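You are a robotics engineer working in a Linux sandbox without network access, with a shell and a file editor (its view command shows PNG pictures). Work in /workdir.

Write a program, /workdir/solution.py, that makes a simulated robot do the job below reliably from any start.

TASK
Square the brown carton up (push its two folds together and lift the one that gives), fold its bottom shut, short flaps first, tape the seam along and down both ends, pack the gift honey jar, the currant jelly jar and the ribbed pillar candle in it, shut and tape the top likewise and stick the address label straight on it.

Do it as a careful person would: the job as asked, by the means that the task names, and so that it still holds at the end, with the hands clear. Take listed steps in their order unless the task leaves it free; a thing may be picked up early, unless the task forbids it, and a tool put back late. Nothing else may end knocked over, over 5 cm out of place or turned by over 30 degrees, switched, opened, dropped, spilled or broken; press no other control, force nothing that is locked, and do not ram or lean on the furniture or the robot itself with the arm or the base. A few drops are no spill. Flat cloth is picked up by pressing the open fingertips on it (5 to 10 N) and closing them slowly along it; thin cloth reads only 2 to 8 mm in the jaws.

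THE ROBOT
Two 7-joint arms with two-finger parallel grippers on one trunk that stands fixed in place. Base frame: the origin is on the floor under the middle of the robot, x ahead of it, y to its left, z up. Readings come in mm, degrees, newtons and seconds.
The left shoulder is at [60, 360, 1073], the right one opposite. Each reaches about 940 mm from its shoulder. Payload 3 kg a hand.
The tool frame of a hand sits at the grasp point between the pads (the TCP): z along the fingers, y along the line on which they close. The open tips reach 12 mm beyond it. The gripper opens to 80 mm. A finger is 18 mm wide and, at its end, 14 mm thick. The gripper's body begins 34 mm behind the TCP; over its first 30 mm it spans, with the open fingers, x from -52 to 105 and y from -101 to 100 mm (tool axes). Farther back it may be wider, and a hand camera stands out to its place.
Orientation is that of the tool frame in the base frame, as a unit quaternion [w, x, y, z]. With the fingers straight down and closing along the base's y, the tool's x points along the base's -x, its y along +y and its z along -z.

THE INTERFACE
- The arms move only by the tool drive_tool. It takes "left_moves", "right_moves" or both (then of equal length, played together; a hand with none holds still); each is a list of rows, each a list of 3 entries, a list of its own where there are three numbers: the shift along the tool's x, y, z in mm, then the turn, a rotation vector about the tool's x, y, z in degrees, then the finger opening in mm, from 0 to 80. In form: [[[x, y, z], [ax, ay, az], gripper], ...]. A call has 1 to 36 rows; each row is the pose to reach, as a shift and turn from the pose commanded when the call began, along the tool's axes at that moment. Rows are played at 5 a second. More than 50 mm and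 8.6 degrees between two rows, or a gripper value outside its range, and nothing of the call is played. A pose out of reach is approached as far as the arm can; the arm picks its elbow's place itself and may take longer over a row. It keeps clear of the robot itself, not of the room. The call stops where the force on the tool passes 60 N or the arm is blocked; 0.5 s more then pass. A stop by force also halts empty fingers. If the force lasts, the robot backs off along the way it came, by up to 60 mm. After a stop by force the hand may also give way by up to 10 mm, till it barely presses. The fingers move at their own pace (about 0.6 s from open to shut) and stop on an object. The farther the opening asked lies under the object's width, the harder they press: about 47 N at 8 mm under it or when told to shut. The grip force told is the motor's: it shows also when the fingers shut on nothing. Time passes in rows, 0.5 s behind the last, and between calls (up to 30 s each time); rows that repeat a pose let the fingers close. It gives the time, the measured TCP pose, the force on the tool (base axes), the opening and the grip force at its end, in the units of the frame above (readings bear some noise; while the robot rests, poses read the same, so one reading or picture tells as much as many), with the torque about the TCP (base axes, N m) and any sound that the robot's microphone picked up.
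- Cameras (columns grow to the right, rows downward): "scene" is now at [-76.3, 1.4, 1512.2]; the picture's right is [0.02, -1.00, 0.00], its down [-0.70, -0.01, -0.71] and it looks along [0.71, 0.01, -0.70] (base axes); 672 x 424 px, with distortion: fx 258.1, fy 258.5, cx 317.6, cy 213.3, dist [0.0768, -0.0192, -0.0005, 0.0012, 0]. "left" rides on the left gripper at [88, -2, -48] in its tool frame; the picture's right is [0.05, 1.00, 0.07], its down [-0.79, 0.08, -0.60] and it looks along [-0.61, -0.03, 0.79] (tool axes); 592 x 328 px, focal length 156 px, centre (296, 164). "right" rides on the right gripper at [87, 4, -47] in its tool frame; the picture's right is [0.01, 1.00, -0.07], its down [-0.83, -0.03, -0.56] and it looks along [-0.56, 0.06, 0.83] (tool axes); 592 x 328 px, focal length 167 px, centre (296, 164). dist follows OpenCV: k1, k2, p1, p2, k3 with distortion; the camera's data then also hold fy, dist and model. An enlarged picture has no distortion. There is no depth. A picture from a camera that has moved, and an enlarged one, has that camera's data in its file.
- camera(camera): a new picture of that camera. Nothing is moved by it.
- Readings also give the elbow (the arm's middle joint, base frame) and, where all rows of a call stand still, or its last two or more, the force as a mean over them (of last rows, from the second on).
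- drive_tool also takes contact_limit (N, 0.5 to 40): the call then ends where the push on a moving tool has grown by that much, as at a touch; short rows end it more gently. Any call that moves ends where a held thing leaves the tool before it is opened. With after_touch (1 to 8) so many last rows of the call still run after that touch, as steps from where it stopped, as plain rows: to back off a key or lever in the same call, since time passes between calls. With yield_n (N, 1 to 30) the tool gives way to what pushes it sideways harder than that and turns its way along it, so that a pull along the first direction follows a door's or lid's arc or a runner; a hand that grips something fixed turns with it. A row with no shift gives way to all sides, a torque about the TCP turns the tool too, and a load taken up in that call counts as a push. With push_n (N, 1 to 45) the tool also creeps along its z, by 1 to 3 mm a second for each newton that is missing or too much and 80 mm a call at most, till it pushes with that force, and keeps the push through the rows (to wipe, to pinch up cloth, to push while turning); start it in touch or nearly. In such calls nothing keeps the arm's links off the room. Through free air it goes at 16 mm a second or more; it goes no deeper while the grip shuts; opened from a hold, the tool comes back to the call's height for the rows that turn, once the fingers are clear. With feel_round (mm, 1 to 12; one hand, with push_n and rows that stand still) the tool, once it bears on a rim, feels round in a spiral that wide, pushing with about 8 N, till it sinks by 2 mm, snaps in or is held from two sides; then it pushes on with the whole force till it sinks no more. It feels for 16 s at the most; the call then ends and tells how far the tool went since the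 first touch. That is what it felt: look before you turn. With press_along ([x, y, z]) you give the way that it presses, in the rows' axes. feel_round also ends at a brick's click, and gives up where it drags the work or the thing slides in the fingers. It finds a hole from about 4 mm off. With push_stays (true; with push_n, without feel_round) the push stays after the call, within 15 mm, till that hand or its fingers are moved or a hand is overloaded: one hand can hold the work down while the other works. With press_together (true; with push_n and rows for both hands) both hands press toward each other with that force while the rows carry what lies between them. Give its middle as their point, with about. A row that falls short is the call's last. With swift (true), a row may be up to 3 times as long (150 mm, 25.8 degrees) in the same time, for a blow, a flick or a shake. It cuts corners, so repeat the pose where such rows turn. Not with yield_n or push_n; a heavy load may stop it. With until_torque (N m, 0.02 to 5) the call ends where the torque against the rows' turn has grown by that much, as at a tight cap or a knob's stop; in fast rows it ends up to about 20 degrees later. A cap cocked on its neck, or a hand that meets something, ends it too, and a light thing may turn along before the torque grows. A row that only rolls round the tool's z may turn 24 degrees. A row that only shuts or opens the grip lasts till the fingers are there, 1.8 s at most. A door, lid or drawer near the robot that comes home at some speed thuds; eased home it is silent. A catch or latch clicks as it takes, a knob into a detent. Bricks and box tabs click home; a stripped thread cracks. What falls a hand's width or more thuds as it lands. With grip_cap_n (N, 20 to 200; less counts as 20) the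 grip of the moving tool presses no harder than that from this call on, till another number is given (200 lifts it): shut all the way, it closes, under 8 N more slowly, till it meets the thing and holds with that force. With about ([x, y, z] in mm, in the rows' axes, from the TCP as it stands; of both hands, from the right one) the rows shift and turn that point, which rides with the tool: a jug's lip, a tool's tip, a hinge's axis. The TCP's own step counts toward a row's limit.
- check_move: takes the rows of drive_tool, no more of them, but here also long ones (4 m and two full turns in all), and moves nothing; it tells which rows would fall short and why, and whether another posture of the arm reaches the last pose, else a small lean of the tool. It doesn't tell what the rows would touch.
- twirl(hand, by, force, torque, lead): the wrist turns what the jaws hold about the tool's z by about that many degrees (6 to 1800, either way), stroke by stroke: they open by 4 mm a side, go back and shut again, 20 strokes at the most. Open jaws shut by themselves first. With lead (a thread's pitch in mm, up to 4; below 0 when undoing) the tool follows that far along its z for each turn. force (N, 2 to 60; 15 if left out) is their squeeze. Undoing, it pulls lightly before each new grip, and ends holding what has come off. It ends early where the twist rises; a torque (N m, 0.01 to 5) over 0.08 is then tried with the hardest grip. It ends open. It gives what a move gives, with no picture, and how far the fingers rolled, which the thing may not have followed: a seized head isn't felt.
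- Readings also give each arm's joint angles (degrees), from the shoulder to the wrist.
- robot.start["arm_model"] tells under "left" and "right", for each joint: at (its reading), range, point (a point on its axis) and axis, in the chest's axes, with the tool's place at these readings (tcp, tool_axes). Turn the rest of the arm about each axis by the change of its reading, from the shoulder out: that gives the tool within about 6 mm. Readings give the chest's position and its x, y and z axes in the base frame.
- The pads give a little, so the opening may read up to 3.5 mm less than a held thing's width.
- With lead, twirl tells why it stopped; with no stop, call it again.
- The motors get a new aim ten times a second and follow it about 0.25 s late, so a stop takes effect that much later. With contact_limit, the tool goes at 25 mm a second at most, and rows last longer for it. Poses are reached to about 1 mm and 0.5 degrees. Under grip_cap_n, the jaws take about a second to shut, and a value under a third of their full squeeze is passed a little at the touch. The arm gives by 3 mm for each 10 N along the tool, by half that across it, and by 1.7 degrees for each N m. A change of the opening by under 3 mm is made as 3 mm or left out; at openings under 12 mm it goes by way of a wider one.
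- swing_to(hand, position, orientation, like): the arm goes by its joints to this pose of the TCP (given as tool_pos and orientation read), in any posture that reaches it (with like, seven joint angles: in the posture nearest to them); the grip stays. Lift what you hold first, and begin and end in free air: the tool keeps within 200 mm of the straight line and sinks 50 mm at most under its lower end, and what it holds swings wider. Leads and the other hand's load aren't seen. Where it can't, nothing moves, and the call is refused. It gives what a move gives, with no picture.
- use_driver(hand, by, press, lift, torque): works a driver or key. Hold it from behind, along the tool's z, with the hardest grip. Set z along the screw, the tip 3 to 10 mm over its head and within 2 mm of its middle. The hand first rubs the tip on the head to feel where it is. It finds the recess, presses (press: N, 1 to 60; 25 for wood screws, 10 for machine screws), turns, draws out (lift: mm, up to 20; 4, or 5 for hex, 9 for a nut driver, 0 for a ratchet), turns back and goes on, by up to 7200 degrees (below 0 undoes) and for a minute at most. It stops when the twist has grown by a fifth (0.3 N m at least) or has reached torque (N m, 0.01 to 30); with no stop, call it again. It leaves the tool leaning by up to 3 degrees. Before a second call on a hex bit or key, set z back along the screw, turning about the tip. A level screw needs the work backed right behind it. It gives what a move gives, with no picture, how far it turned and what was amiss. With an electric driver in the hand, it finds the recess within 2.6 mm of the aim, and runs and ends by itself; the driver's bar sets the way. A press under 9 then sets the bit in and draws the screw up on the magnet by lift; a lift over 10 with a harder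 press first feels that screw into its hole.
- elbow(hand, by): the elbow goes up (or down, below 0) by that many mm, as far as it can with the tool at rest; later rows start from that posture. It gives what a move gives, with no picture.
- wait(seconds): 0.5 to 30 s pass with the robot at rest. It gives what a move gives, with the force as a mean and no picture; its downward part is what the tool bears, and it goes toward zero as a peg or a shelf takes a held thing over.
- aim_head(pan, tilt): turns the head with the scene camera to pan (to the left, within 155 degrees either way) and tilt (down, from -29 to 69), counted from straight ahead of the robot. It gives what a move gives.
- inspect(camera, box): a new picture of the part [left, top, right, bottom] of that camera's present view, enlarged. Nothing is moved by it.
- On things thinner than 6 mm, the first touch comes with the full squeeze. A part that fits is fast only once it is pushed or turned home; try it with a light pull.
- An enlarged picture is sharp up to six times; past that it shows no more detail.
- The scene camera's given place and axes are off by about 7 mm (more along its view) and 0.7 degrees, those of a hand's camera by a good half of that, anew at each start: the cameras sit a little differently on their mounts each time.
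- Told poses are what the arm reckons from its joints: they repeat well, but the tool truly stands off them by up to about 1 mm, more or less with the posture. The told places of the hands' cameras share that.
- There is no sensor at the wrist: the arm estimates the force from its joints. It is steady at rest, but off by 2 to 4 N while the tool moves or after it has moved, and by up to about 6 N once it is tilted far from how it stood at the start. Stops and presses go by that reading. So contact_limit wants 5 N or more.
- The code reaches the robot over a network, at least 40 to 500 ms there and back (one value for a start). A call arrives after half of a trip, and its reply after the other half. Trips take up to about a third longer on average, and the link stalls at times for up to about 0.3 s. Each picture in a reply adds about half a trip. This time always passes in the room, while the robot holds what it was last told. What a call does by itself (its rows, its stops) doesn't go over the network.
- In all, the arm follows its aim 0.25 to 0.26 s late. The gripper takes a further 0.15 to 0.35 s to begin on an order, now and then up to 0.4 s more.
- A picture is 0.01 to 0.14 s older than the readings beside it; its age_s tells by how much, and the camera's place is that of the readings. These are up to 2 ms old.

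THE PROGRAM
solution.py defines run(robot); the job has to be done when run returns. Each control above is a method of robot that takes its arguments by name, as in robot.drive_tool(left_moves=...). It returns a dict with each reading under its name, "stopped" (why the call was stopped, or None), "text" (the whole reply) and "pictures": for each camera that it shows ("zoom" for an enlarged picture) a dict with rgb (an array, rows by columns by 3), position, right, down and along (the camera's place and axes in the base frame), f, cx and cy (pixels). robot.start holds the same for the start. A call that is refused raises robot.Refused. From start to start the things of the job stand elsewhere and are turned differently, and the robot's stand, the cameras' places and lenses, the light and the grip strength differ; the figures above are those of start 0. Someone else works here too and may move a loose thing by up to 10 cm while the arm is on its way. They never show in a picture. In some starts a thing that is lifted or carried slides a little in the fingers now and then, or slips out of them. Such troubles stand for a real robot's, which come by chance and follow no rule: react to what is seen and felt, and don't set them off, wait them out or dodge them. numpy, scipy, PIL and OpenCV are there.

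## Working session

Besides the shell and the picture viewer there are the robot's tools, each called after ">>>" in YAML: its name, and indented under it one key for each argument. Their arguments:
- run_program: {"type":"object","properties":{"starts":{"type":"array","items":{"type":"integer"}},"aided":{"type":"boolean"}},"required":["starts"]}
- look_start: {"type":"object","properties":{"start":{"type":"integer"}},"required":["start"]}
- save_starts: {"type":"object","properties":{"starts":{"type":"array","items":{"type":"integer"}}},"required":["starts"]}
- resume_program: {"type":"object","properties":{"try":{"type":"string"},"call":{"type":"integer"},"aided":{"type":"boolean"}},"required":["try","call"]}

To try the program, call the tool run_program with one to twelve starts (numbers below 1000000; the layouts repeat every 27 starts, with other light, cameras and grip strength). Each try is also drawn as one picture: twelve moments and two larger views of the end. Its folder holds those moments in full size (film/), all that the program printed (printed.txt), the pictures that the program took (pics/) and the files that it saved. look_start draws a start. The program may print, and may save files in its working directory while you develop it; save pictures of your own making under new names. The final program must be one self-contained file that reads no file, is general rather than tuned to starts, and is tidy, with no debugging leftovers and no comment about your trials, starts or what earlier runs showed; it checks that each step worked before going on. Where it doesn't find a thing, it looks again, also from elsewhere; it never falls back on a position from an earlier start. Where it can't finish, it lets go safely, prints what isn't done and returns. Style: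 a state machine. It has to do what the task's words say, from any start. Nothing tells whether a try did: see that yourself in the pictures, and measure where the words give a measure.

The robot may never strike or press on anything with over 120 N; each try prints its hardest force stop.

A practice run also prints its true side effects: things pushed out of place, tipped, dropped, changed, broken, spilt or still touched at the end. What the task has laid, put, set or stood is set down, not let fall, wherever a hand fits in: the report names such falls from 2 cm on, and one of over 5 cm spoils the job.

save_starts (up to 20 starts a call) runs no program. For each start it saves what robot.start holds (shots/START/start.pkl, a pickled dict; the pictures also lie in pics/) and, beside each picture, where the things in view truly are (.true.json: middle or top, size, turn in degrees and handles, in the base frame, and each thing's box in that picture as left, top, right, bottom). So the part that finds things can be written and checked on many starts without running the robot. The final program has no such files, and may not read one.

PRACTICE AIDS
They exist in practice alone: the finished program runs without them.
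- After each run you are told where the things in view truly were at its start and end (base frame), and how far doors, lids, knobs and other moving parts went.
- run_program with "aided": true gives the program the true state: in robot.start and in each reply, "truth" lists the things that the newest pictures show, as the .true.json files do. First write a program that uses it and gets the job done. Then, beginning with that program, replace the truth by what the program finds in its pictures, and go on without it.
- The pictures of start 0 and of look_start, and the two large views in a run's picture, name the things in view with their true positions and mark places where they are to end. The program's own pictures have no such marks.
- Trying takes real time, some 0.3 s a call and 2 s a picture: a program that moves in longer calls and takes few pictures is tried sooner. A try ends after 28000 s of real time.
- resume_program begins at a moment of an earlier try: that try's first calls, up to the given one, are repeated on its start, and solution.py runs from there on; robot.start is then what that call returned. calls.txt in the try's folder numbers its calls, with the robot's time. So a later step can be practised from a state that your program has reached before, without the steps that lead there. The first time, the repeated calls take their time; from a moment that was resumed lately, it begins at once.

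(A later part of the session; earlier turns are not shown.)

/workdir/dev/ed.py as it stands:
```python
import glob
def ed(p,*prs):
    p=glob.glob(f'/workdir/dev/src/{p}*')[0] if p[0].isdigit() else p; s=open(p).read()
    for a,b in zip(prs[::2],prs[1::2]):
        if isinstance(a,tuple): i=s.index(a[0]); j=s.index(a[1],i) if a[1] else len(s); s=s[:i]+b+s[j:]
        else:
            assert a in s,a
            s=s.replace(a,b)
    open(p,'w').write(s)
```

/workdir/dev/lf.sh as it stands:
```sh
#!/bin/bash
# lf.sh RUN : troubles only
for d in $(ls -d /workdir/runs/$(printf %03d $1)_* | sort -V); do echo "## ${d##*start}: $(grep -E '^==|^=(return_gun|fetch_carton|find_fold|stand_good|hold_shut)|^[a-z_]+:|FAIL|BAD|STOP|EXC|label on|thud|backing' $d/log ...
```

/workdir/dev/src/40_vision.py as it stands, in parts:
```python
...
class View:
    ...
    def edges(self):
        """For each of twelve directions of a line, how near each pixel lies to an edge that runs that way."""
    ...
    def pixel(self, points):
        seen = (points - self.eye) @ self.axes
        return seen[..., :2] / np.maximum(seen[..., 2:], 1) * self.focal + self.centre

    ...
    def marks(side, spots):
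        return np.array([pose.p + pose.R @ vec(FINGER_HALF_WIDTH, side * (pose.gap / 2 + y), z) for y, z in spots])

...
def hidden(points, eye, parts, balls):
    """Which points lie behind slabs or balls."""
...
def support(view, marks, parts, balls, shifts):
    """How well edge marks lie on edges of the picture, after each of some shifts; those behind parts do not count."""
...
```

>>> run_program:
  starts: [236,237,238,239,240,241,242,49,263,264,266,268]
  aided: true

```text
start 236: the program ran to its end; ended at 1384 s after 581 calls; force stops 0; side effects: none; picture: runs/134_start236/film.png
truly, at the start (base frame, mm): brown carton middle [696.0, -222.0, 748.0], turned -71.0 degrees; gift honey jar middle [787.0, 144.0, 781.0], turned 169.0 degrees; brown carton inside top [656.0, -235.0, 830.0], turned -71.0 degrees; currant jelly jar middle [650.0, 178.0, 781.0], turned -1.0 degrees; ribbed pillar candle middle [661.0, -42.0, 776.0], turned -127.0 degrees; address label middle [818.0, 24.0, 822.0], turned -94.0 degrees; brown carton left bottom flap middle [606.0, -221.0, 755.0], turned to 0.0 degrees (shut 90.0, open 0.0); brown carton front bottom flap middle [612.0, -251.0, 748.0], turned to 0.0 degrees (shut 90.0, open 0.0); brown carton back bottom flap middle [664.0, -402.0, 758.0], turned to 0.0 degrees (shut 90.0, open 0.0); parcel string ball middle [762.0, 296.0, 777.0], turned -113.0 degrees; brown carton left wall middle [686.0, -193.0, 755.0], turned to 2.0 degrees (shut 90.0, open 0.0); brown carton back wall middle [748.0, -373.0, 758.0], turned to 178.0 degrees (shut 90.0, open 0.0); label feeder middle [844.0, 23.0, 784.0], turned -94.0 degrees; brown carton left top flap middle [766.0, -165.0, 755.0], turned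 to 0.0 degrees (shut 90.0, open 0.0); brown carton front top flap middle [780.0, -193.0, 748.0], turned to 0.0 degrees (shut 90.0, open 0.0); brown carton back top flap middle [832.0, -344.0, 758.0], turned to 0.0 degrees (shut 90.0, open 0.0)
truly, at the end (base frame, mm): brown carton middle [723.0, -76.0, 796.0], turned -29.0 degrees; gift honey jar middle [718.0, -177.0, 789.0], turned -15.0 degrees; brown carton inside top [683.0, -148.0, 754.0], turned -29.0 degrees; currant jelly jar middle [639.0, -133.0, 789.0], turned -4.0 degrees; ribbed pillar candle middle [706.0, -114.0, 780.0], turned 51.0 degrees; address label middle [696.0, -112.0, 847.0], turned -120.0 degrees
truly, parts that move: brown carton left bottom flap turns from 90 (shut) to 0 (open) degrees: 0 at the start, -0.5 to 115.9 on the way, 89.7 at the end; brown carton front bottom flap turns from 90 (shut) to 0 (open) degrees: 0 at the start, -135.1 to 90.3 on the way, 90 at the end; brown carton back bottom flap turns from 90 (shut) to 0 (open) degrees: 0 at the start, -3.5 to 90.3 on the way, 90 at the end; brown carton left wall turns from 90 (shut) to 0 (open) degrees: 2 at the start, 2 to 135 on the way, 88.3 at the end; brown carton back wall turns from 90 (shut) to 0 (open) degrees: 178 at the start, 45 to 178 on the way, 91.7 at the end; brown carton left top flap turns from 90 (shut) to 0 (open) degrees: 0 at the start, -42.4 to 101 on the way, 89.9 at the end; brown carton front top flap turns from 90 (shut) to 0 (open) degrees: 0 at the start, -99.6 to 90.3 on the way, 90.2 at the end; brown carton back top flap turns from 90 (shut) to 0 (open) degrees: 0 at the start, -135.7 to 90.3 on the way, 90.1 at the end

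start 237: the program ran to its end; ended at 1295 s after 586 calls; force stops 0; side effects: none; picture: runs/134_start237/film.png
truly, at the start (base frame, mm): brown carton middle [715.0, -145.0, 732.0], turned -96.0 degrees; gift honey jar middle [772.0, 226.0, 765.0], turned -15.0 degrees; brown carton inside top [673.0, -140.0, 814.0], turned -96.0 degrees; currant jelly jar middle [609.0, 273.0, 765.0], turned 168.0 degrees; ribbed pillar candle middle [601.0, 74.0, 760.0], turned 159.0 degrees; address label middle [840.0, 91.0, 806.0], turned -100.0 degrees; brown carton back bottom flap middle [610.0, -295.0, 742.0], turned to 0.0 degrees (shut 90.0, open 0.0); parcel string ball middle [671.0, 352.0, 761.0], turned -121.0 degrees; brown carton right bottom flap middle [611.0, -325.0, 735.0], turned to -0.0 degrees (shut 90.0, open 0.0); brown carton front bottom flap middle [626.0, -136.0, 732.0], turned to 0.0 degrees (shut 90.0, open 0.0); brown carton left bottom flap middle [633.0, -106.0, 739.0], turned to 0.0 degrees (shut 90.0, open 0.0); brown carton back wall middle [699.0, -304.0, 742.0], turned to 178.0 degrees (shut 90.0, open 0.0); brown carton left wall middle [718.0, -115.0, 739.0], turned to 2.0 degrees (shut 90.0, open 0.0); brown carton back top flap middle [787.0, -313.0, 742.0], turned to 0.0 degrees (shut 90.0, open 0.0); brown carton front top flap middle [803.0, -154.0, 732.0], turned to 0.0 degrees (shut 90.0, open 0.0); brown carton left top flap middle [802.0, -123.0, 739.0], turned to 0.0 degrees (shut 90.0, open 0.0)
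truly, at the end (base frame, mm): brown carton middle [712.0, -78.0, 780.0], turned -31.0 degrees; gift honey jar middle [709.0, -177.0, 773.0], turned 163.0 degrees; brown carton inside top [671.0, -148.0, 738.0], turned -31.0 degrees; currant jelly jar middle [630.0, -133.0, 773.0], turned 166.0 degrees; ribbed pillar candle middle [694.0, -112.0, 764.0], turned 159.0 degrees; address label middle [683.0, -112.0, 830.0], turned -121.0 degrees
truly, parts that move: brown carton back bottom flap turns from 90 (shut) to 0 (open) degrees: 0 at the start, -5.6 to 90.3 on the way, 90 at the end; brown carton right bottom flap turns from 90 (shut) to 0 (open) degrees: -0 at the start, -0 to 117.8 on the way, 89.7 at the end; brown carton front bottom flap turns from 90 (shut) to 0 (open) degrees: 0 at the start, -133.5 to 90.3 on the way, 90 at the end; brown carton left bottom flap turns from 90 (shut) to 0 (open) degrees: 0 at the start, -1 to 115.4 on the way, 89.7 at the end; brown carton back wall turns from 90 (shut) to 0 (open) degrees: 178 at the start, 45 to 178 on the way, 91.5 at the end; brown carton left wall turns from 90 (shut) to 0 (open) degrees: 2 at the start, 2 to 135 on the way, 88.5 at the end; brown carton back top flap turns from 90 (shut) to 0 (open) degrees: 0 at the start, -133.5 to 90.3 on the way, 90.1 at the end; brown carton front top flap turns from 90 (shut) to 0 (open) degrees: 0 at the start, -98.6 to 90.3 on the way, 90.2 at the end

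start 238: the program ran to its end; ended at 1757 s after 695 calls; force stops 0; side effects: none; picture: runs/134_start238/film.png
truly, at the start (base frame, mm): brown carton middle [626.0, -334.0, 740.0], turned -107.0 degrees; gift honey jar middle [644.0, -137.0, 773.0], turned -84.0 degrees; brown carton inside top [586.0, -322.0, 822.0], turned -107.0 degrees; currant jelly jar middle [698.0, 76.0, 773.0], turned 51.0 degrees; ribbed pillar candle middle [610.0, 29.0, 768.0], turned 146.0 degrees; address label middle [808.0, -72.0, 814.0], turned -93.0 degrees; brown carton back bottom flap middle [496.0, -462.0, 750.0], turned to 0.0 degrees (shut 90.0, open 0.0); brown carton front bottom flap middle [541.0, -309.0, 740.0], turned to 0.0 degrees (shut 90.0, open 0.0); brown carton back wall middle [581.0, -487.0, 750.0], turned to 178.0 degrees (shut 90.0, open 0.0); brown carton left bottom flap middle [554.0, -281.0, 747.0], turned to 0.0 degrees (shut 90.0, open 0.0); brown carton left wall middle [635.0, -305.0, 747.0], turned to 2.0 degrees (shut 90.0, open 0.0); brown carton back top flap middle [666.0, -513.0, 750.0], turned to 0.0 degrees (shut 90.0, open 0.0); parcel string ball middle [829.0, 190.0, 768.0], turned -129.0 degrees; brown carton front top flap middle [712.0, -359.0, 740.0], turned to 0.0 degrees (shut 90.0, open 0.0); brown carton left top flap middle [716.0, -329.0, 747.0], turned to 0.0 degrees (shut 90.0, open 0.0); label feeder middle [834.0, -73.0, 776.0], turned -93.0 degrees
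truly, at the end (base frame, mm): brown carton middle [690.0, -163.0, 788.0], turned -29.0 degrees; gift honey jar middle [691.0, -266.0, 780.0], turned -87.0 degrees; brown carton inside top [650.0, -234.0, 746.0], turned -29.0 degrees; currant jelly jar middle [608.0, -220.0, 780.0], turned 48.0 degrees; ribbed pillar candle middle [673.0, -199.0, 772.0], turned 140.0 degrees; address label middle [662.0, -197.0, 838.0], turned -119.0 degrees
truly, parts that move: brown carton back bottom flap turns from 90 (shut) to 0 (open) degrees: 0 at the start, -3.7 to 90.3 on the way, 90 at the end; brown carton front bottom flap turns from 90 (shut) to 0 (open) degrees: 0 at the start, -135.2 to 90.3 on the way, 90 at the end; brown carton back wall turns from 90 (shut) to 0 (open) degrees: 178 at the start, 45 to 178 on the way, 91.6 at the end; brown carton left bottom flap turns from 90 (shut) to 0 (open) degrees: 0 at the start, -0.3 to 115.4 on the way, 89.7 at the end; brown carton left wall turns from 90 (shut) to 0 (open) degrees: 2 at the start, 2 to 135 on the way, 88.4 at the end; brown carton back top flap turns from 90 (shut) to 0 (open) degrees: 0 at the start, -133.8 to 90.3 on the way, 90.1 at the end; brown carton front top flap turns from 90 (shut) to 0 (open) degrees: 0 at the start, -97.6 to 90.3 on the way, 90.2 at the end; brown carton left top flap turns from 90 (shut) to 0 (open) degrees: 0 at the start, -40.6 to 101 on the way, 89.9 at the end

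start 239: the program ran to its end; ended at 1434 s after 579 calls; force stops 0; side effects: none; picture: runs/134_start239/film.png
truly, at the start (base frame, mm): brown carton middle [768.0, -164.0, 740.0], turned -102.0 degrees; gift honey jar middle [698.0, 276.0, 773.0], turned -157.0 degrees; brown carton inside top [727.0, -155.0, 821.0], turned -102.0 degrees; currant jelly jar middle [675.0, 73.0, 773.0], turned 143.0 degrees; ribbed pillar candle middle [858.0, 214.0, 768.0], turned -48.0 degrees; address label middle [864.0, 41.0, 813.0], turned -89.0 degrees; brown carton back bottom flap middle [647.0, -302.0, 749.0], turned to 0.0 degrees (shut 90.0, open 0.0); parcel string ball middle [748.0, 352.0, 768.0], turned -125.0 degrees; brown carton right bottom flap middle [644.0, -332.0, 742.0], turned to -0.0 degrees (shut 90.0, open 0.0); brown carton back wall middle [734.0, -321.0, 749.0], turned to 178.0 degrees (shut 90.0, open 0.0); brown carton front bottom flap middle [681.0, -145.0, 740.0], turned to 0.0 degrees (shut 90.0, open 0.0); brown carton left bottom flap middle [692.0, -117.0, 746.0], turned to 0.0 degrees (shut 90.0, open 0.0); brown carton left wall middle [775.0, -135.0, 746.0], turned to 2.0 degrees (shut 90.0, open 0.0); brown carton back top flap middle [820.0, -340.0, 749.0], turned to 0.0 degrees (shut 90.0, open 0.0); label feeder middle [890.0, 42.0, 775.0], turned -89.0 degrees; brown carton front top flap middle [855.0, -184.0, 740.0], turned to 0.0 degrees (shut 90.0, open 0.0)
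truly, at the end (base frame, mm): brown carton middle [714.0, -81.0, 788.0], turned -30.0 degrees; gift honey jar middle [631.0, -136.0, 780.0], turned -163.0 degrees; brown carton inside top [673.0, -152.0, 746.0], turned -30.0 degrees; currant jelly jar middle [709.0, -190.0, 780.0], turned 140.0 degrees; ribbed pillar candle middle [697.0, -116.0, 771.0], turned 130.0 degrees; address label middle [685.0, -115.0, 838.0], turned -119.0 degrees
truly, parts that move: brown carton back bottom flap turns from 90 (shut) to 0 (open) degrees: 0 at the start, -3.1 to 90.3 on the way, 90 at the end; brown carton right bottom flap turns from 90 (shut) to 0 (open) degrees: -0 at the start, -0 to 114.2 on the way, 89.7 at the end; brown carton back wall turns from 90 (shut) to 0 (open) degrees: 178 at the start, 45 to 178 on the way, 91.5 at the end; brown carton front bottom flap turns from 90 (shut) to 0 (open) degrees: 0 at the start, -134 to 90.3 on the way, 90 at the end; brown carton left bottom flap turns from 90 (shut) to 0 (open) degrees: 0 at the start, -0.5 to 117.3 on the way, 89.7 at the end; brown carton left wall turns from 90 (shut) to 0 (open) degrees: 2 at the start, 2 to 135 on the way, 88.5 at the end; brown carton back top flap turns from 90 (shut) to 0 (open) degrees: 0 at the start, -132.8 to 90.3 on the way, 90.1 at the end; brown carton front top flap turns from 90 (shut) to 0 (open) degrees: 0 at the start, -99.3 to 90.3 on the way, 90.2 at the end

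start 240: the program ran to its end; ended at 1359 s after 601 calls; force stops 0; side effects: none; picture: runs/134_start240/film.png
truly, at the start (base frame, mm): brown carton middle [659.0, -261.0, 743.0], turned -84.0 degrees; gift honey jar middle [647.0, -104.0, 776.0], turned 111.0 degrees; brown carton inside top [617.0, -265.0, 824.0], turned -84.0 degrees; currant jelly jar middle [735.0, 127.0, 776.0], turned -146.0 degrees; ribbed pillar candle middle [731.0, -111.0, 771.0], turned 93.0 degrees; address label middle [877.0, -29.0, 816.0], turned -68.0 degrees; brown carton back bottom flap middle [586.0, -429.0, 752.0], turned to 0.0 degrees (shut 90.0, open 0.0); brown carton front bottom flap middle [570.0, -270.0, 743.0], turned to 0.0 degrees (shut 90.0, open 0.0); brown carton left bottom flap middle [571.0, -240.0, 749.0], turned to 0.0 degrees (shut 90.0, open 0.0); brown carton back wall middle [675.0, -420.0, 752.0], turned to 178.0 degrees (shut 90.0, open 0.0); brown carton left wall middle [656.0, -231.0, 749.0], turned to 2.0 degrees (shut 90.0, open 0.0); brown carton back top flap middle [763.0, -412.0, 752.0], turned to 0.0 degrees (shut 90.0, open 0.0); brown carton front top flap middle [747.0, -252.0, 743.0], turned to 0.0 degrees (shut 90.0, open 0.0); brown carton left top flap middle [740.0, -223.0, 749.0], turned to 0.0 degrees (shut 90.0, open 0.0)
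truly, at the end (base frame, mm): brown carton middle [689.0, -175.0, 791.0], turned -30.0 degrees; gift honey jar middle [687.0, -275.0, 783.0], turned 101.0 degrees; brown carton inside top [648.0, -246.0, 749.0], turned -30.0 degrees; currant jelly jar middle [605.0, -230.0, 783.0], turned -153.0 degrees; ribbed pillar candle middle [672.0, -210.0, 774.0], turned 132.0 degrees; address label middle [667.0, -213.0, 841.0], turned -120.0 degrees
truly, parts that move: brown carton back bottom flap turns from 90 (shut) to 0 (open) degrees: 0 at the start, -5.8 to 90.3 on the way, 90 at the end; brown carton front bottom flap turns from 90 (shut) to 0 (open) degrees: 0 at the start, -133.2 to 90.3 on the way, 90 at the end; brown carton left bottom flap turns from 90 (shut) to 0 (open) degrees: 0 at the start, -0.6 to 116 on the way, 89.7 at the end; brown carton back wall turns from 90 (shut) to 0 (open) degrees: 178 at the start, 45 to 178 on the way, 91.6 at the end; brown carton left wall turns from 90 (shut) to 0 (open) degrees: 2 at the start, 2 to 135 on the way, 88.4 at the end; brown carton back top flap turns from 90 (shut) to 0 (open) degrees: 0 at the start, -134.1 to 90.3 on the way, 90.1 at the end; brown carton front top flap turns from 90 (shut) to 0 (open) degrees: 0 at the start, -98.2 to 90.3 on the way, 90.2 at the end; brown carton left top flap turns from 90 (shut) to 0 (open) degrees: 0 at the start, -32.6 to 101 on the way, 89.9 at the end

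start 241: the program ran to its end; ended at 1483 s after 587 calls; force stops 0; side effects: none; picture: runs/134_start241/film.png
truly, at the start (base frame, mm): brown carton middle [688.0, -150.0, 746.0], turned -84.0 degrees; gift honey jar middle [641.0, 241.0, 779.0], turned 21.0 degrees; brown carton inside top [646.0, -155.0, 828.0], turned -84.0 degrees; currant jelly jar middle [572.0, 112.0, 779.0], turned 30.0 degrees; ribbed pillar candle middle [659.0, 75.0, 774.0], turned -4.0 degrees; address label middle [806.0, 36.0, 820.0], turned -96.0 degrees; brown carton back bottom flap middle [617.0, -319.0, 756.0], turned to 0.0 degrees (shut 90.0, open 0.0); brown carton front bottom flap middle [599.0, -160.0, 746.0], turned to 0.0 degrees (shut 90.0, open 0.0); parcel string ball middle [745.0, 290.0, 775.0], turned -150.0 degrees; brown carton left bottom flap middle [600.0, -130.0, 753.0], turned to 0.0 degrees (shut 90.0, open 0.0); brown carton back wall middle [705.0, -309.0, 756.0], turned to 178.0 degrees (shut 90.0, open 0.0); brown carton left wall middle [684.0, -120.0, 753.0], turned to 2.0 degrees (shut 90.0, open 0.0); brown carton back top flap middle [794.0, -299.0, 756.0], turned to 0.0 degrees (shut 90.0, open 0.0); brown carton left top flap middle [769.0, -111.0, 753.0], turned to 0.0 degrees (shut 90.0, open 0.0); brown carton front top flap middle [776.0, -140.0, 746.0], turned to 0.0 degrees (shut 90.0, open 0.0); label feeder middle [832.0, 33.0, 782.0], turned -96.0 degrees
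truly, at the end (base frame, mm): brown carton middle [711.0, -83.0, 794.0], turned -29.0 degrees; gift honey jar middle [628.0, -140.0, 787.0], turned 20.0 degrees; brown carton inside top [671.0, -154.0, 752.0], turned -29.0 degrees; currant jelly jar middle [713.0, -182.0, 787.0], turned 33.0 degrees; ribbed pillar candle middle [693.0, -119.0, 778.0], turned -5.0 degrees; address label middle [685.0, -118.0, 844.0], turned -119.0 degrees
truly, parts that move: brown carton back bottom flap turns from 90 (shut) to 0 (open) degrees: 0 at the start, -3.2 to 90.3 on the way, 90 at the end; brown carton front bottom flap turns from 90 (shut) to 0 (open) degrees: 0 at the start, -134.8 to 90.3 on the way, 90 at the end; brown carton left bottom flap turns from 90 (shut) to 0 (open) degrees: 0 at the start, -0.2 to 115.1 on the way, 89.7 at the end; brown carton back wall turns from 90 (shut) to 0 (open) degrees: 178 at the start, 45 to 178 on the way, 91.4 at the end; brown carton left wall turns from 90 (shut) to 0 (open) degrees: 2 at the start, 2 to 135 on the way, 88.6 at the end; brown carton back top flap turns from 90 (shut) to 0 (open) degrees: 0 at the start, -131.6 to 90.3 on the way, 90.1 at the end; brown carton left top flap turns from 90 (shut) to 0 (open) degrees: 0 at the start, -41.2 to 101 on the way, 89.9 at the end; brown carton front top flap turns from 90 (shut) to 0 (open) degrees: 0 at the start, -101.7 to 90.3 on the way, 90.2 at the end

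start 242: the program did not end by itself; ended at 17 s after 17 calls; force stops 0; side effects: none; picture: runs/134_start242/film.png
truly, at the start (base frame, mm): gift honey jar middle [715.0, 217.0, 784.0], turned 152.0 degrees; brown carton inside top [698.0, -143.0, 832.0], turned -81.0 degrees; currant jelly jar middle [624.0, 158.0, 784.0], turned 143.0 degrees; ribbed pillar candle middle [646.0, 60.0, 779.0], turned 127.0 degrees; address label middle [863.0, 175.0, 824.0], turned -101.0 degrees; brown carton back bottom flap middle [678.0, -308.0, 760.0], turned to 0.0 degrees (shut 90.0, open 0.0); brown carton front bottom flap middle [652.0, -150.0, 751.0], turned to 0.0 degrees (shut 90.0, open 0.0); brown carton right bottom flap middle [686.0, -337.0, 754.0], turned to -0.0 degrees (shut 90.0, open 0.0); brown carton left bottom flap middle [651.0, -120.0, 757.0], turned to 0.0 degrees (shut 90.0, open 0.0); brown carton back wall middle [765.0, -294.0, 760.0], turned to 178.0 degrees (shut 90.0, open 0.0); brown carton left wall middle [734.0, -106.0, 757.0], turned to 2.0 degrees (shut 90.0, open 0.0); brown carton back top flap middle [853.0, -279.0, 760.0], turned to 0.0 degrees (shut 90.0, open 0.0); brown carton front top flap middle [827.0, -122.0, 751.0], turned to 0.0 degrees (shut 90.0, open 0.0); brown carton left top flap middle [818.0, -93.0, 757.0], turned to 0.0 degrees (shut 90.0, open 0.0); red tape gun middle [733.0, -505.0, 778.0], turned 4.0 degrees
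truly, at the end (base frame, mm): gift honey jar middle [715.0, 217.0, 784.0], turned 152.0 degrees; brown carton inside top [698.0, -143.0, 832.0], turned -81.0 degrees; currant jelly jar middle [624.0, 158.0, 784.0], turned 143.0 degrees; ribbed pillar candle middle [646.0, 60.0, 779.0], turned 127.0 degrees; address label middle [863.0, 175.0, 824.0], turned -101.0 degrees
truly, parts that move: brown carton back bottom flap turns from 90 (shut) to 0 (open) degrees: 0 at the start, 0 to 0 on the way, 0 at the end; brown carton front bottom flap turns from 90 (shut) to 0 (open) degrees: 0 at the start, 0 to 0 on the way, 0 at the end; brown carton right bottom flap turns from 90 (shut) to 0 (open) degrees: -0 at the start, -0 to -0 on the way, -0 at the end; brown carton left bottom flap turns from 90 (shut) to 0 (open) degrees: 0 at the start, 0 to 0 on the way, 0 at the end; brown carton back wall turns from 90 (shut) to 0 (open) degrees: 178 at the start, 178 to 178 on the way, 178 at the end; brown carton left wall turns from 90 (shut) to 0 (open) degrees: 2 at the start, 2 to 2 on the way, 2 at the end; brown carton back top flap turns from 90 (shut) to 0 (open) degrees: 0 at the start, 0 to 0 on the way, 0 at the end; brown carton front top flap turns from 90 (shut) to 0 (open) degrees: 0 at the start, 0 to 0 on the way, 0 at the end

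start 49: the program ran to its end; ended at 1528 s after 605 calls; force stops 0; side effects: none; picture: runs/134_start49/film.png
truly, at the start (base frame, mm): brown carton middle [626.0, -334.0, 740.0], turned -107.0 degrees; gift honey jar middle [644.0, -137.0, 773.0], turned -84.0 degrees; brown carton inside top [586.0, -322.0, 822.0], turned -107.0 degrees; currant jelly jar middle [698.0, 76.0, 773.0], turned 51.0 degrees; ribbed pillar candle middle [610.0, 29.0, 768.0], turned 146.0 degrees; address label middle [808.0, -72.0, 814.0], turned -93.0 degrees; brown carton back bottom flap middle [496.0, -462.0, 750.0], turned to 0.0 degrees (shut 90.0, open 0.0); brown carton back wall middle [581.0, -487.0, 750.0], turned to 178.0 degrees (shut 90.0, open 0.0); brown carton back top flap middle [666.0, -513.0, 750.0], turned to 0.0 degrees (shut 90.0, open 0.0); brown carton front bottom flap middle [541.0, -309.0, 740.0], turned to 0.0 degrees (shut 90.0, open 0.0); parcel string ball middle [829.0, 190.0, 768.0], turned -129.0 degrees; brown carton left bottom flap middle [554.0, -281.0, 747.0], turned to 0.0 degrees (shut 90.0, open 0.0); brown carton left wall middle [635.0, -305.0, 747.0], turned to 2.0 degrees (shut 90.0, open 0.0); brown carton front top flap middle [712.0, -359.0, 740.0], turned to 0.0 degrees (shut 90.0, open 0.0); brown carton left top flap middle [716.0, -329.0, 747.0], turned to 0.0 degrees (shut 90.0, open 0.0); label feeder middle [834.0, -73.0, 776.0], turned -93.0 degrees
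truly, at the end (base frame, mm): brown carton middle [700.0, -162.0, 788.0], turned -27.0 degrees; gift honey jar middle [705.0, -265.0, 780.0], turned -84.0 degrees; brown carton inside top [662.0, -234.0, 746.0], turned -27.0 degrees; currant jelly jar middle [620.0, -221.0, 780.0], turned 51.0 degrees; ribbed pillar candle middle [686.0, -199.0, 772.0], turned 145.0 degrees; address label middle [673.0, -198.0, 838.0], turned -118.0 degrees
truly, parts that move: brown carton back bottom flap turns from 90 (shut) to 0 (open) degrees: 0 at the start, -3 to 90.3 on the way, 90 at the end; brown carton back wall turns from 90 (shut) to 0 (open) degrees: 178 at the start, 45 to 178 on the way, 91.6 at the end; brown carton back top flap turns from 90 (shut) to 0 (open) degrees: 0 at the start, -135.7 to 90.3 on the way, 90.1 at the end; brown carton front bottom flap turns from 90 (shut) to 0 (open) degrees: 0 at the start, -134.6 to 90.3 on the way, 90 at the end; brown carton left bottom flap turns from 90 (shut) to 0 (open) degrees: 0 at the start, -1.1 to 114.6 on the way, 89.7 at the end; brown carton left wall turns from 90 (shut) to 0 (open) degrees: 2 at the start, 2 to 135 on the way, 88.4 at the end; brown carton front top flap turns from 90 (shut) to 0 (open) degrees: 0 at the start, -100.2 to 90.3 on the way, 90.2 at the end; brown carton left top flap turns from 90 (shut) to 0 (open) degrees: 0 at the start, -43.4 to 101 on the way, 89.9 at the end

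start 263: the program ran to its end; ended at 1255 s after 577 calls; force stops 0; side effects: none; picture: runs/134_start263/film.png
truly, at the start (base frame, mm): brown carton middle [696.0, -221.0, 748.0], turned -71.0 degrees; gift honey jar middle [787.0, 144.0, 781.0], turned 169.0 degrees; brown carton inside top [656.0, -235.0, 830.0], turned -71.0 degrees; currant jelly jar middle [650.0, 179.0, 781.0], turned -1.0 degrees; ribbed pillar candle middle [661.0, -42.0, 776.0], turned -127.0 degrees; address label middle [818.0, 25.0, 822.0], turned -94.0 degrees; parcel string ball middle [762.0, 296.0, 777.0], turned -113.0 degrees; brown carton left bottom flap middle [606.0, -221.0, 755.0], turned to 0.0 degrees (shut 90.0, open 0.0); brown carton front bottom flap middle [612.0, -251.0, 748.0], turned to 0.0 degrees (shut 90.0, open 0.0); brown carton left wall middle [686.0, -193.0, 755.0], turned to 2.0 degrees (shut 90.0, open 0.0); brown carton back bottom flap middle [664.0, -402.0, 758.0], turned to 0.0 degrees (shut 90.0, open 0.0); brown carton back wall middle [748.0, -372.0, 758.0], turned to 178.0 degrees (shut 90.0, open 0.0); brown carton left top flap middle [766.0, -165.0, 755.0], turned to 0.0 degrees (shut 90.0, open 0.0); brown carton front top flap middle [780.0, -192.0, 748.0], turned to 0.0 degrees (shut 90.0, open 0.0); brown carton back top flap middle [832.0, -343.0, 758.0], turned to 0.0 degrees (shut 90.0, open 0.0); label feeder middle [844.0, 23.0, 784.0], turned -94.0 degrees
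truly, at the end (base frame, mm): brown carton middle [724.0, -77.0, 796.0], turned -31.0 degrees; gift honey jar middle [719.0, -182.0, 789.0], turned -18.0 degrees; brown carton inside top [682.0, -147.0, 754.0], turned -31.0 degrees; currant jelly jar middle [643.0, -132.0, 789.0], turned -5.0 degrees; ribbed pillar candle middle [707.0, -112.0, 780.0], turned 51.0 degrees; address label middle [694.0, -110.0, 846.0], turned -121.0 degrees
truly, parts that move: brown carton left bottom flap turns from 90 (shut) to 0 (open) degrees: 0 at the start, -1 to 115.5 on the way, 89.7 at the end; brown carton front bottom flap turns from 90 (shut) to 0 (open) degrees: 0 at the start, -135.1 to 90.3 on the way, 90 at the end; brown carton left wall turns from 90 (shut) to 0 (open) degrees: 2 at the start, 2 to 135 on the way, 88.2 at the end; brown carton back bottom flap turns from 90 (shut) to 0 (open) degrees: 0 at the start, -3.3 to 90.3 on the way, 90 at the end; brown carton back wall turns from 90 (shut) to 0 (open) degrees: 178 at the start, 45 to 178 on the way, 91.8 at the end; brown carton left top flap turns from 90 (shut) to 0 (open) degrees: 0 at the start, -41.3 to 101 on the way, 89.9 at the end; brown carton front top flap turns from 90 (shut) to 0 (open) degrees: 0 at the start, -99.6 to 90.3 on the way, 90.2 at the end; brown carton back top flap turns from 90 (shut) to 0 (open) degrees: 0 at the start, -134.8 to 90.3 on the way, 90.1 at the end

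start 264: the program did not end by itself; ended at 19 s after 17 calls; force stops 0; side effects: none; picture: runs/134_start264/film.png
truly, at the start (base frame, mm): gift honey jar middle [772.0, 226.0, 765.0], turned -15.0 degrees; brown carton inside top [673.0, -140.0, 814.0], turned -96.0 degrees; currant jelly jar middle [609.0, 273.0, 765.0], turned 168.0 degrees; ribbed pillar candle middle [601.0, 74.0, 760.0], turned 159.0 degrees; address label middle [840.0, 91.0, 806.0], turned -100.0 degrees; brown carton back bottom flap middle [610.0, -295.0, 742.0], turned to 0.0 degrees (shut 90.0, open 0.0); brown carton front bottom flap middle [626.0, -136.0, 732.0], turned to 0.0 degrees (shut 90.0, open 0.0); brown carton right bottom flap middle [611.0, -325.0, 735.0], turned to -0.0 degrees (shut 90.0, open 0.0); brown carton left bottom flap middle [633.0, -106.0, 739.0], turned to 0.0 degrees (shut 90.0, open 0.0); brown carton back wall middle [699.0, -304.0, 742.0], turned to 178.0 degrees (shut 90.0, open 0.0); brown carton left wall middle [718.0, -115.0, 739.0], turned to 2.0 degrees (shut 90.0, open 0.0); parcel string ball middle [671.0, 352.0, 761.0], turned -121.0 degrees; brown carton back top flap middle [787.0, -313.0, 742.0], turned to 0.0 degrees (shut 90.0, open 0.0); brown carton front top flap middle [803.0, -154.0, 732.0], turned to 0.0 degrees (shut 90.0, open 0.0); brown carton left top flap middle [802.0, -123.0, 739.0], turned to 0.0 degrees (shut 90.0, open 0.0); label feeder middle [866.0, 86.0, 768.0], turned -100.0 degrees
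truly, at the end (base frame, mm): gift honey jar middle [772.0, 226.0, 765.0], turned -15.0 degrees; brown carton inside top [673.0, -140.0, 814.0], turned -96.0 degrees; currant jelly jar middle [609.0, 273.0, 765.0], turned 168.0 degrees; ribbed pillar candle middle [601.0, 74.0, 760.0], turned 159.0 degrees; address label middle [840.0, 91.0, 806.0], turned -100.0 degrees
truly, parts that move: brown carton back bottom flap turns from 90 (shut) to 0 (open) degrees: 0 at the start, 0 to 0 on the way, 0 at the end; brown carton front bottom flap turns from 90 (shut) to 0 (open) degrees: 0 at the start, 0 to 0 on the way, 0 at the end; brown carton right bottom flap turns from 90 (shut) to 0 (open) degrees: -0 at the start, -0 to -0 on the way, -0 at the end; brown carton left bottom flap turns from 90 (shut) to 0 (open) degrees: 0 at the start, 0 to 0 on the way, 0 at the end; brown carton back wall turns from 90 (shut) to 0 (open) degrees: 178 at the start, 178 to 178 on the way, 178 at the end; brown carton left wall turns from 90 (shut) to 0 (open) degrees: 2 at the start, 2 to 2 on the way, 2 at the end; brown carton back top flap turns from 90 (shut) to 0 (open) degrees: 0 at the start, 0 to 0 on the way, 0 at the end; brown carton front top flap turns from 90 (shut) to 0 (open) degrees: 0 at the start, 0 to 0 on the way, 0 at the end

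start 266: the program ran to its end; ended at 1285 s after 584 calls; force stops 0; side effects: none; picture: runs/134_start266/film.png
truly, at the start (base frame, mm): brown carton middle [768.0, -164.0, 740.0], turned -102.0 degrees; gift honey jar middle [698.0, 276.0, 773.0], turned -157.0 degrees; brown carton inside top [727.0, -155.0, 821.0], turned -102.0 degrees; currant jelly jar middle [675.0, 73.0, 773.0], turned 143.0 degrees; ribbed pillar candle middle [858.0, 214.0, 768.0], turned -48.0 degrees; address label middle [864.0, 41.0, 813.0], turned -89.0 degrees; parcel string ball middle [748.0, 352.0, 768.0], turned -125.0 degrees; brown carton back bottom flap middle [647.0, -302.0, 749.0], turned to 0.0 degrees (shut 90.0, open 0.0); brown carton front bottom flap middle [681.0, -145.0, 740.0], turned to 0.0 degrees (shut 90.0, open 0.0); brown carton left bottom flap middle [692.0, -117.0, 746.0], turned to 0.0 degrees (shut 90.0, open 0.0); brown carton right bottom flap middle [644.0, -332.0, 742.0], turned to -0.0 degrees (shut 90.0, open 0.0); brown carton back wall middle [734.0, -321.0, 749.0], turned to 178.0 degrees (shut 90.0, open 0.0); brown carton left wall middle [775.0, -135.0, 746.0], turned to 2.0 degrees (shut 90.0, open 0.0); brown carton back top flap middle [820.0, -340.0, 749.0], turned to 0.0 degrees (shut 90.0, open 0.0); brown carton left top flap middle [857.0, -153.0, 746.0], turned to 0.0 degrees (shut 90.0, open 0.0); brown carton front top flap middle [855.0, -184.0, 740.0], turned to 0.0 degrees (shut 90.0, open 0.0)
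truly, at the end (base frame, mm): brown carton middle [715.0, -78.0, 788.0], turned -29.0 degrees; gift honey jar middle [634.0, -137.0, 780.0], turned -158.0 degrees; brown carton inside top [676.0, -150.0, 746.0], turned -29.0 degrees; currant jelly jar middle [716.0, -181.0, 780.0], turned 142.0 degrees; ribbed pillar candle middle [697.0, -114.0, 771.0], turned 132.0 degrees; address label middle [690.0, -114.0, 838.0], turned -118.0 degrees
truly, parts that move: brown carton back bottom flap turns from 90 (shut) to 0 (open) degrees: 0 at the start, -5.1 to 90.3 on the way, 90 at the end; brown carton front bottom flap turns from 90 (shut) to 0 (open) degrees: 0 at the start, -133.4 to 90.3 on the way, 90 at the end; brown carton left bottom flap turns from 90 (shut) to 0 (open) degrees: 0 at the start, -0.4 to 111.9 on the way, 89.7 at the end; brown carton right bottom flap turns from 90 (shut) to 0 (open) degrees: -0 at the start, -0 to 109.6 on the way, 89.7 at the end; brown carton back wall turns from 90 (shut) to 0 (open) degrees: 178 at the start, 45 to 178 on the way, 91.6 at the end; brown carton left wall turns from 90 (shut) to 0 (open) degrees: 2 at the start, 2 to 135 on the way, 88.4 at the end; brown carton back top flap turns from 90 (shut) to 0 (open) degrees: 0 at the start, -131.7 to 90.3 on the way, 90.1 at the end; brown carton left top flap turns from 90 (shut) to 0 (open) degrees: 0 at the start, -40.7 to 101 on the way, 89.9 at the end

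start 268: the program ran to its end; ended at 1515 s after 587 calls; force stops 0; side effects: none; picture: runs/134_start268/film.png
truly, at the start (base frame, mm): brown carton middle [688.0, -150.0, 746.0], turned -84.0 degrees; gift honey jar middle [641.0, 241.0, 779.0], turned 21.0 degrees; brown carton inside top [646.0, -155.0, 828.0], turned -84.0 degrees; currant jelly jar middle [572.0, 112.0, 779.0], turned 30.0 degrees; ribbed pillar candle middle [659.0, 75.0, 774.0], turned -4.0 degrees; address label middle [806.0, 36.0, 820.0], turned -96.0 degrees; brown carton front bottom flap middle [599.0, -160.0, 746.0], turned to 0.0 degrees (shut 90.0, open 0.0); brown carton left bottom flap middle [600.0, -130.0, 753.0], turned to 0.0 degrees (shut 90.0, open 0.0); parcel string ball middle [745.0, 290.0, 775.0], turned -150.0 degrees; brown carton back bottom flap middle [617.0, -319.0, 756.0], turned to 0.0 degrees (shut 90.0, open 0.0); brown carton right bottom flap middle [624.0, -349.0, 749.0], turned to -0.0 degrees (shut 90.0, open 0.0); brown carton left wall middle [684.0, -120.0, 753.0], turned to 2.0 degrees (shut 90.0, open 0.0); brown carton back wall middle [705.0, -309.0, 756.0], turned to 178.0 degrees (shut 90.0, open 0.0); brown carton left top flap middle [769.0, -111.0, 753.0], turned to 0.0 degrees (shut 90.0, open 0.0); brown carton front top flap middle [776.0, -140.0, 746.0], turned to 0.0 degrees (shut 90.0, open 0.0); brown carton back top flap middle [794.0, -299.0, 756.0], turned to 0.0 degrees (shut 90.0, open 0.0)
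truly, at the end (base frame, mm): brown carton middle [709.0, -84.0, 794.0], turned -29.0 degrees; gift honey jar middle [626.0, -140.0, 787.0], turned 20.0 degrees; brown carton inside top [669.0, -155.0, 752.0], turned -29.0 degrees; currant jelly jar middle [709.0, -185.0, 787.0], turned 28.0 degrees; ribbed pillar candle middle [692.0, -120.0, 778.0], turned -5.0 degrees; address label middle [688.0, -121.0, 844.0], turned -119.0 degrees
truly, parts that move: brown carton front bottom flap turns from 90 (shut) to 0 (open) degrees: 0 at the start, -134.2 to 90.3 on the way, 90 at the end; brown carton left bottom flap turns from 90 (shut) to 0 (open) degrees: 0 at the start, 0 to 114.2 on the way, 89.7 at the end; brown carton back bottom flap turns from 90 (shut) to 0 (open) degrees: 0 at the start, -4.6 to 90.3 on the way, 90 at the end; brown carton right bottom flap turns from 90 (shut) to 0 (open) degrees: -0 at the start, -0 to 118.6 on the way, 89.7 at the end; brown carton left wall turns from 90 (shut) to 0 (open) degrees: 2 at the start, 2 to 135 on the way, 88.6 at the end; brown carton back wall turns from 90 (shut) to 0 (open) degrees: 178 at the start, 45 to 178 on the way, 91.4 at the end; brown carton left top flap turns from 90 (shut) to 0 (open) degrees: 0 at the start, -43.7 to 101 on the way, 89.9 at the end; brown carton front top flap turns from 90 (shut) to 0 (open) degrees: 0 at the start, -101 to 90.3 on the way, 90.2 at the end
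```

```bash
cd /workdir/dev; for s in 242 264; do echo == $s; cat ../runs/134_start$s/printed.txt | tail -20; tail -3 ../runs/134_start$s/log.txt; tail -2 ../runs/134_start$s/calls.txt; ls ../runs/134_start$s; done; ./lf.sh 134 150; free -m; cat /sys/fs/cgroup/memory.max /sys/fs/cgroup/memory.events 2>/dev/null
```

```text
== 242
   cal left 1 1 0.0,0.1,-0.0,1.7,-0.9,3.0
   cal right 1 1 0.1,0.0,0.1,-0.2,-4.9,5.7
=feel_table@16
16 16.6 s swing_to
17 16.7 s inspect
calls.txt
film
film.png
joints.txt
log.txt
pics
printed.txt
solution.py
st_0000_prepare.pkl
st_0016_feel_table.pkl
trace.txt
== 264
   cal left 1 1 -0.0,-0.1,0.0,-2.9,0.7,3.4
   cal right 2 2 -0.0,-0.0,-0.1,0.2,1.4,3.0
=feel_table@16
16 18.4 s swing_to
17 18.6 s inspect
calls.txt
film
film.png
joints.txt
log.txt
pics
printed.txt
solution.py
st_0000_prepare.pkl
st_0016_feel_table.pkl
trace.txt
## 49:  label on lid -5,-2,0 turn -0.6 == end @603 t=1524 
## 236:  label on lid -2,-1,0 turn -1.2 == end @579 t=1381 
## 237:  [177] fetch_gun:17 r 730,-594,836 F0,0,-0 g0 STOP row 5 (right hand): the held thing left the tool; the commanded pose is no fetch_gun: stopped in row 5 (right hand): the held thing left the tool; the com ['bot.both(script["lift"], step=20)'] @177 label on lid -3,-1,0 turn -0.4 == end @584 t=1293 
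## 238:  [279] tape:20 r 658,-464,1045 F0,1,2 g0 heard: thud STOP row 26 (right hand): the held thing left the tool; the commanded pose is n tape: stopped in row 26 (right hand): the held thing left the tool; the command ['bot.both(script["back"], step=30)'] @279 gun ? FAIL =return_gun@304 =return_gun@319 [327] return_gun:18 r 720,-721,1091 F-2,1,0 g19 STOP row 7 (right hand): the held thing left the tool; the commanded pose is no return_gun: stopped in row 7 (right hand): the held thing left the tool; the co ['bot.both(script["carry"], step=20, angle=5, h'] @327 =return_gun@335 [534] fetch_gun:18 r 702,-538,918 F-0,1,-0 g0 heard: thud STOP row 7 (right hand): the held thing left the tool; the commanded pose is no fetch_gun: stopped in row 7 (right hand): the held thing left the tool; the com ['bot.both(script["bring"], step=30, hold=2)'] @534 =return_gun@541 return_gun: a hand met something in its way ['bot.reach(script["lay"], 20, 15)'] @549 label on lid -5,-0,0 turn -0.1 == end @693 t=1754 
## 239:  label on lid -3,-0,0 turn 0.3 == end @577 t=1430 
## 240:  label on lid 2,-0,0 turn 0.4 == end @599 t=1356 
## 241:  label on lid 0,-0,0 turn -0.1 == end @585 t=1479 
## 242: 
## 263:  label on lid -4,-1,0 turn -0.2 == end @575 t=1253 
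## 264: 
## 266:  label on lid 0,-0,0 turn 0.6 == end @582 t=1283 
## 268:  label on lid 1,-1,0 turn -0.5 == end @585 t=1510 
               total        used        free      shared  buff/cache   available
Mem:            3984         413        3089          13         751        3570
Swap:              0           0           0
```

```bash
cd /workdir/dev; cat > e1.py <<'E'
from ed import ed
ed('40', ('def support(view','def good_outline'), '''def support(view, marks, parts, balls, shifts):
    """How well edge marks lie on edges of the picture, after each of some shifts; those behind parts do not count."""
    def sums(some):
        pixels = np.clip(view.pixel(points + some[:, None]), 0, view.size - 1).astype(int)
        return view.edges[ways, pixels[..., 1], pixels[..., 0]].sum(1)

    points, along = marks[:, ~hidden(marks[0], view.eye, parts, balls)]
    x, y = (view.pixel(points + 0.01 * along) - view.pixel(points)).T
    ways = np.rint(np.degrees(np.arctan2(y, x)) / 15).astype(int) % 12
    portions = np.array_split(shifts, len(shifts) // 40 + 1)
    return np.concatenate([sums(portion) for portion in portions]) / max(len(marks[0]) / 5, len(points))


''')
E
python e1.py; python lint.py 20; OMP_NUM_THREADS=1 python mem.py
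```

```text
[]
lying_carton 51MB 1.9s; label 21MB 0.1s; gun 16MB 0.3s; flat 48MB 12.7s; edgewise 7MB 0.4s; ball 69MB 0.2s; edge 1MB 0.3s; dropped 57MB 2.0s; bare 24MB 0.0s; search 1MB 1.0s; gun_near 11MB 0.3s; good 71MB 0.1s; good_near 5MB 0.0s; upright_carton 23MB 0.4s; is_shut 51MB 0.4s; seam_is_taped 7MB 0.0s; end_is_taped 7MB 0.0s; label_near 12MB 0.0s; 
```

```bash
cd /workdir/dev; sed -n 1,204p src/60_job.py
```

```text
# ---------------------------------------------------------------- the job

SIDES = ((1, 1), (-1, 1), (1, -1), (-1, -1))
TRIES, VISITS = 3, 16

# The places in the carton, in the order of filling: along, across, where the hand's camera points, and for which goods.
BERTHS = (47, -8, 180, (HONEY, JELLY)), (0, 42, -90, (CANDLE,)), (-48, -8, 0, (HONEY, JELLY))

# The parts of a script in which a good is taken; and the hand's leans to try, each with the margin that it may give up.
TAKING = "approach", "reach", "lift"
GRIP_LEANS = ([0], 0), ([-22, 22], 0), ([-40, 40], 0), ([-12, 12, -25, 25], 7), ([-12, 12, -25, 25], 13)

# Where to go on after trouble in a state; other states are simply tried again.
AGAIN = {"clear_way": "find_good", "pack": "find_good", "stand_good": "find_good", "draw_good": "find_good",
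         "nudge": "survey", "square": "find_fold", "stand_up": "find_tube", "fetch_carton": "find_carton",
         "spread": "find_carton", "fold_short": "find_carton", "fold_long": "find_carton", "hold_shut": "find_carton",
         "tip_gun": "find_gun", "draw_gun": "find_gun", "return_gun": "find_gun", "fetch_gun": "find_gun",
         "tape": "find_gun", "check_tape": "find_carton", "turn_over": "find_side_up", "bend_back": "find_side_up",
         "take_label": "make_room", "stick_label": "check_label", "check_label": "make_room"}


class Job:
    """The state machine. Each state does one step, checks it and names the next state."""

    def __init__(self, robot):
        self.bot = Bot(robot)
        self.eyes = Eyes(self.bot)
        self.troubles, self.visits = Counter(), Counter()
        self.undone = ["squaring the carton", "taping its bottom", "packing", "taping its top", "labelling"]
        self.goods, self.offset = {}, np.zeros(3)
        self.held = self.handled = self.gun_home = None
        self.holds_flaps = self.butt_is_hemmed_in = False
        self.flaps = self.aimed_flaps = UPRIGHT

    def run(self):
        state = "prepare"
        while state != "end":
            state = self.step(state)
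        print("Not done: " + ", ".join(self.undone) if self.undone else "The parcel is ready.")

    def step(self, state):
        self.visits[state] += 1
        try:
            require(self.visits[state] <= VISITS, "the work does not get on")
            return getattr(self, state)()
        except Exception as trouble:
            print(f"Trouble in {state}: {trouble}")
        stage = state, len(self.undone), len(self.unpacked)
        self.troubles[stage] += 1
        again = self.troubles[stage] < TRIES
        backed_off = self.back_off(["right"] if again and self.holds_flaps else HANDS)
        return AGAIN.get(state, state) if again and backed_off else "end"

    def done(self, part):
        self.undone = [other for other in self.undone if other != part]

    @property
    def bottom_shut(self):
        return "taping its bottom" not in self.undone

    @property
    def unpacked(self):
        if "packing" not in self.undone:
            return []
        return [good for good in GOODS if not (self.bottom_shut and self.box.holds(self.goods[good]))]

    # ------------------------------------------------------------ helpers of several states

    def back_off(self, hands):
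        """Puts back what is held, and takes hands away from the work. Tells whether that went well."""
        bot = self.bot

        def let_go(hand):
            bot.settle(hand)
            require(not self.held or self.held[0] != hand, "the held thing has not been set down")
            if bot.aim[hand].gap < 3:
                bot.jaws(hand, min(80, bot.gap(hand) + 16))

        def rise(hand):
            bot.shift(hand, Z * np.clip(bot.floor + 230 - bot.aim[hand].p[2], 0, 130), step=15)

        def goes_well(action, *arguments):
            try:
                action(*arguments)
                return True
            except Trouble as trouble:
                print(f"Trouble in backing off: {trouble}")
                return False

        for _ in range(TRIES):
            outcomes = [goes_well(partial(bot.call, "wait", seconds=1)), not self.held or goes_well(self.put_back)]
            upper_first = sorted(hands, key=lambda hand: -bot.aim[hand].p[2])
            outcomes += [goes_well(let_go, hand) for hand in upper_first]
            outcomes += [goes_well(action, hand) for hand in upper_first for action in (rise, bot.park)]
            if all(outcomes):
                return True
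        return False

    def holding(self, hand, *parts):
        """Notes that a hand holds a thing, which it will carry through these parts of a script."""
        self.held = hand, [pair[HANDS.index(hand)] for part in parts for pair in part]

    def put_back(self):
        """Takes the held thing back along its way, from the nearest pose of that on, as far as it goes."""
        bot, (hand, way) = self.bot, self.held
        here = bot.aim[hand]
        if bot.gap(hand) > 2:
            nearest = min(range(len(way)), key=lambda i: here.steps_to(way[i], 5, 2))
            with suppress(Trouble):
                bot.go(hand, here.up(max(0, way[nearest].p[2] - here.p[2])), *way[nearest::-1], step=20, hold=2)
            bot.call("wait", seconds=1)
        if bot.gap(hand) > 2:
            self.set_down(hand, bot.aim[hand].p[2] - self.eyes.table)
        self.held, self.let_go_at = None, bot.aim[hand].p

    def set_down(self, hand, depth):
        require(self.bot.touch(hand, -Z * depth), "nothing is felt under the thing to set down")
        self.held, self.let_go_at = None, self.bot.aim[hand].p
        self.bot.jaws(hand, min(80, self.bot.gap(hand) + 18))

    def has_moved(self, was, now, leeway):
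        """Whether a hand's camera finds a thing off its place. The same offset twice is one between the cameras."""
        before, self.offset = self.offset, now - was
        return norm(self.offset) > leeway and (norm(self.offset - before) > 5 or norm(self.offset) > 2 * leeway)

    def see(self, *likely):
        """Finds the upright carton anew, and gives the angles of its upper flaps."""
        self.box, self.flaps = self.eyes.seek("right", self.eyes.upright_carton, self.box, likely or [self.flaps])
        return self.flaps

    def due(self):
        """The state that the open carton's flaps call for."""
        near, far, left, right = self.flaps
        folded, spot = min(near, far) > 40 or self.aimed_flaps == SPRUNG, self.on_spot()
        leeway, turning = (40, 14) if folded else (75, 22)
        if norm(self.box.c - spot.c) > leeway or not -14 < self.box.yaw - spot.yaw < turning:
            return "fetch_carton"
        if folded:
            return "fold_long"
        if right > -45 or (self.bottom_shut and left > -40):
            return "spread"
        return "pack" if self.bottom_shut and self.unpacked else "fold_short"

    def find_goods(self):
        """Looks where the goods stand now; one that stays hidden is taken to be where it was last seen."""
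        middle = vec(BENCH[0], self.box.c[1] + 450 if self.bottom_shut else self.label.c[1] + 90, self.eyes.table)
        for good in self.unpacked:
            with suppress(Trouble):
                self.goods[good] = self.eyes.seek("left", self.eyes.good, good, middle, (230, 340))
            require(good in self.goods, f"the {good.name} is not to be seen")

    def others(self, good):
        return [place for other, place in self.goods.items() if other is not good]

    def neighbours(self, good):
        return np.vstack([self.layout.fixtures, goods_posts(self.others(good))])

    def has_room(self, good, script, slack=0):
        """Whether a hand that handles a good keeps off its neighbours, and off the flaps of the open carton."""
        balls = hand_balls(script) - vec(0, 0, 0, slack)
        if self.bottom_shut and good in self.unpacked and clearance(balls, self.carton_balls()) < 6:
            return False
        return room(balls, self.neighbours(good)).min() > 4

    def carton_balls(self):
        return card_balls(slabs(self.box, self.flaps, SHUT if self.bottom_shut else UPRIGHT))

    def with_room(self, good, scripts, parts, slack=0):
        return [script for script in scripts if self.has_room(good, {part: script[part] for part in parts}, slack)]

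    def carry(self, good, goal, scripts):
        """Takes a good to its goal by one of the scripts, unless it has been moved meanwhile."""
        bot, was = self.bot, self.goods[good]
        self.handled, self.let_go_at = good, was
        script = bot.begin(scripts)
        hand, = lanes(script)
        bot.both(script["approach"], hold=1)
        with suppress(Trouble):
            self.goods[good] = self.eyes.good_near(good, was, 125, self.others(good), hand)
        if self.has_moved(was, self.goods[good], 14):
            return bot.park()
        bot.reach(script["reach"])
        bot.jaws(hand, 0, grip_cap_n=28)
        require(abs(bot.gap(hand) - 2 * good.radius) < 7, f"the {good.name} is not in the jaws")
        self.holding(hand, script["lift"], script["carry"])
        bot.both(script["lift"], step=10, hold=1)
        bot.both(script["carry"], step=25)
        bot.both(script["lower"], step=20, hold=2)
        require(bot.gap(hand) > good.radius, f"the {good.name} has left the jaws")
        self.set_down(hand, 45)
        self.part_with(hand, good, goal, script["leave"])
        self.handled = None
        bot.shift(hand, Z * 130)
        bot.park()

    def part_with(self, hand, good, place, leave):
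        """Takes the open hand off a good, and strips the good off on the ground if it comes up with a finger."""
        down = self.bot.aim[hand]
        for deeper in (3, 7, 12, 16):
            self.bot.go(hand, down.up(-deeper), step=5, contact_limit=12)
            self.bot.both(leave, step=12, hold=2)
            with suppress(Trouble):
```

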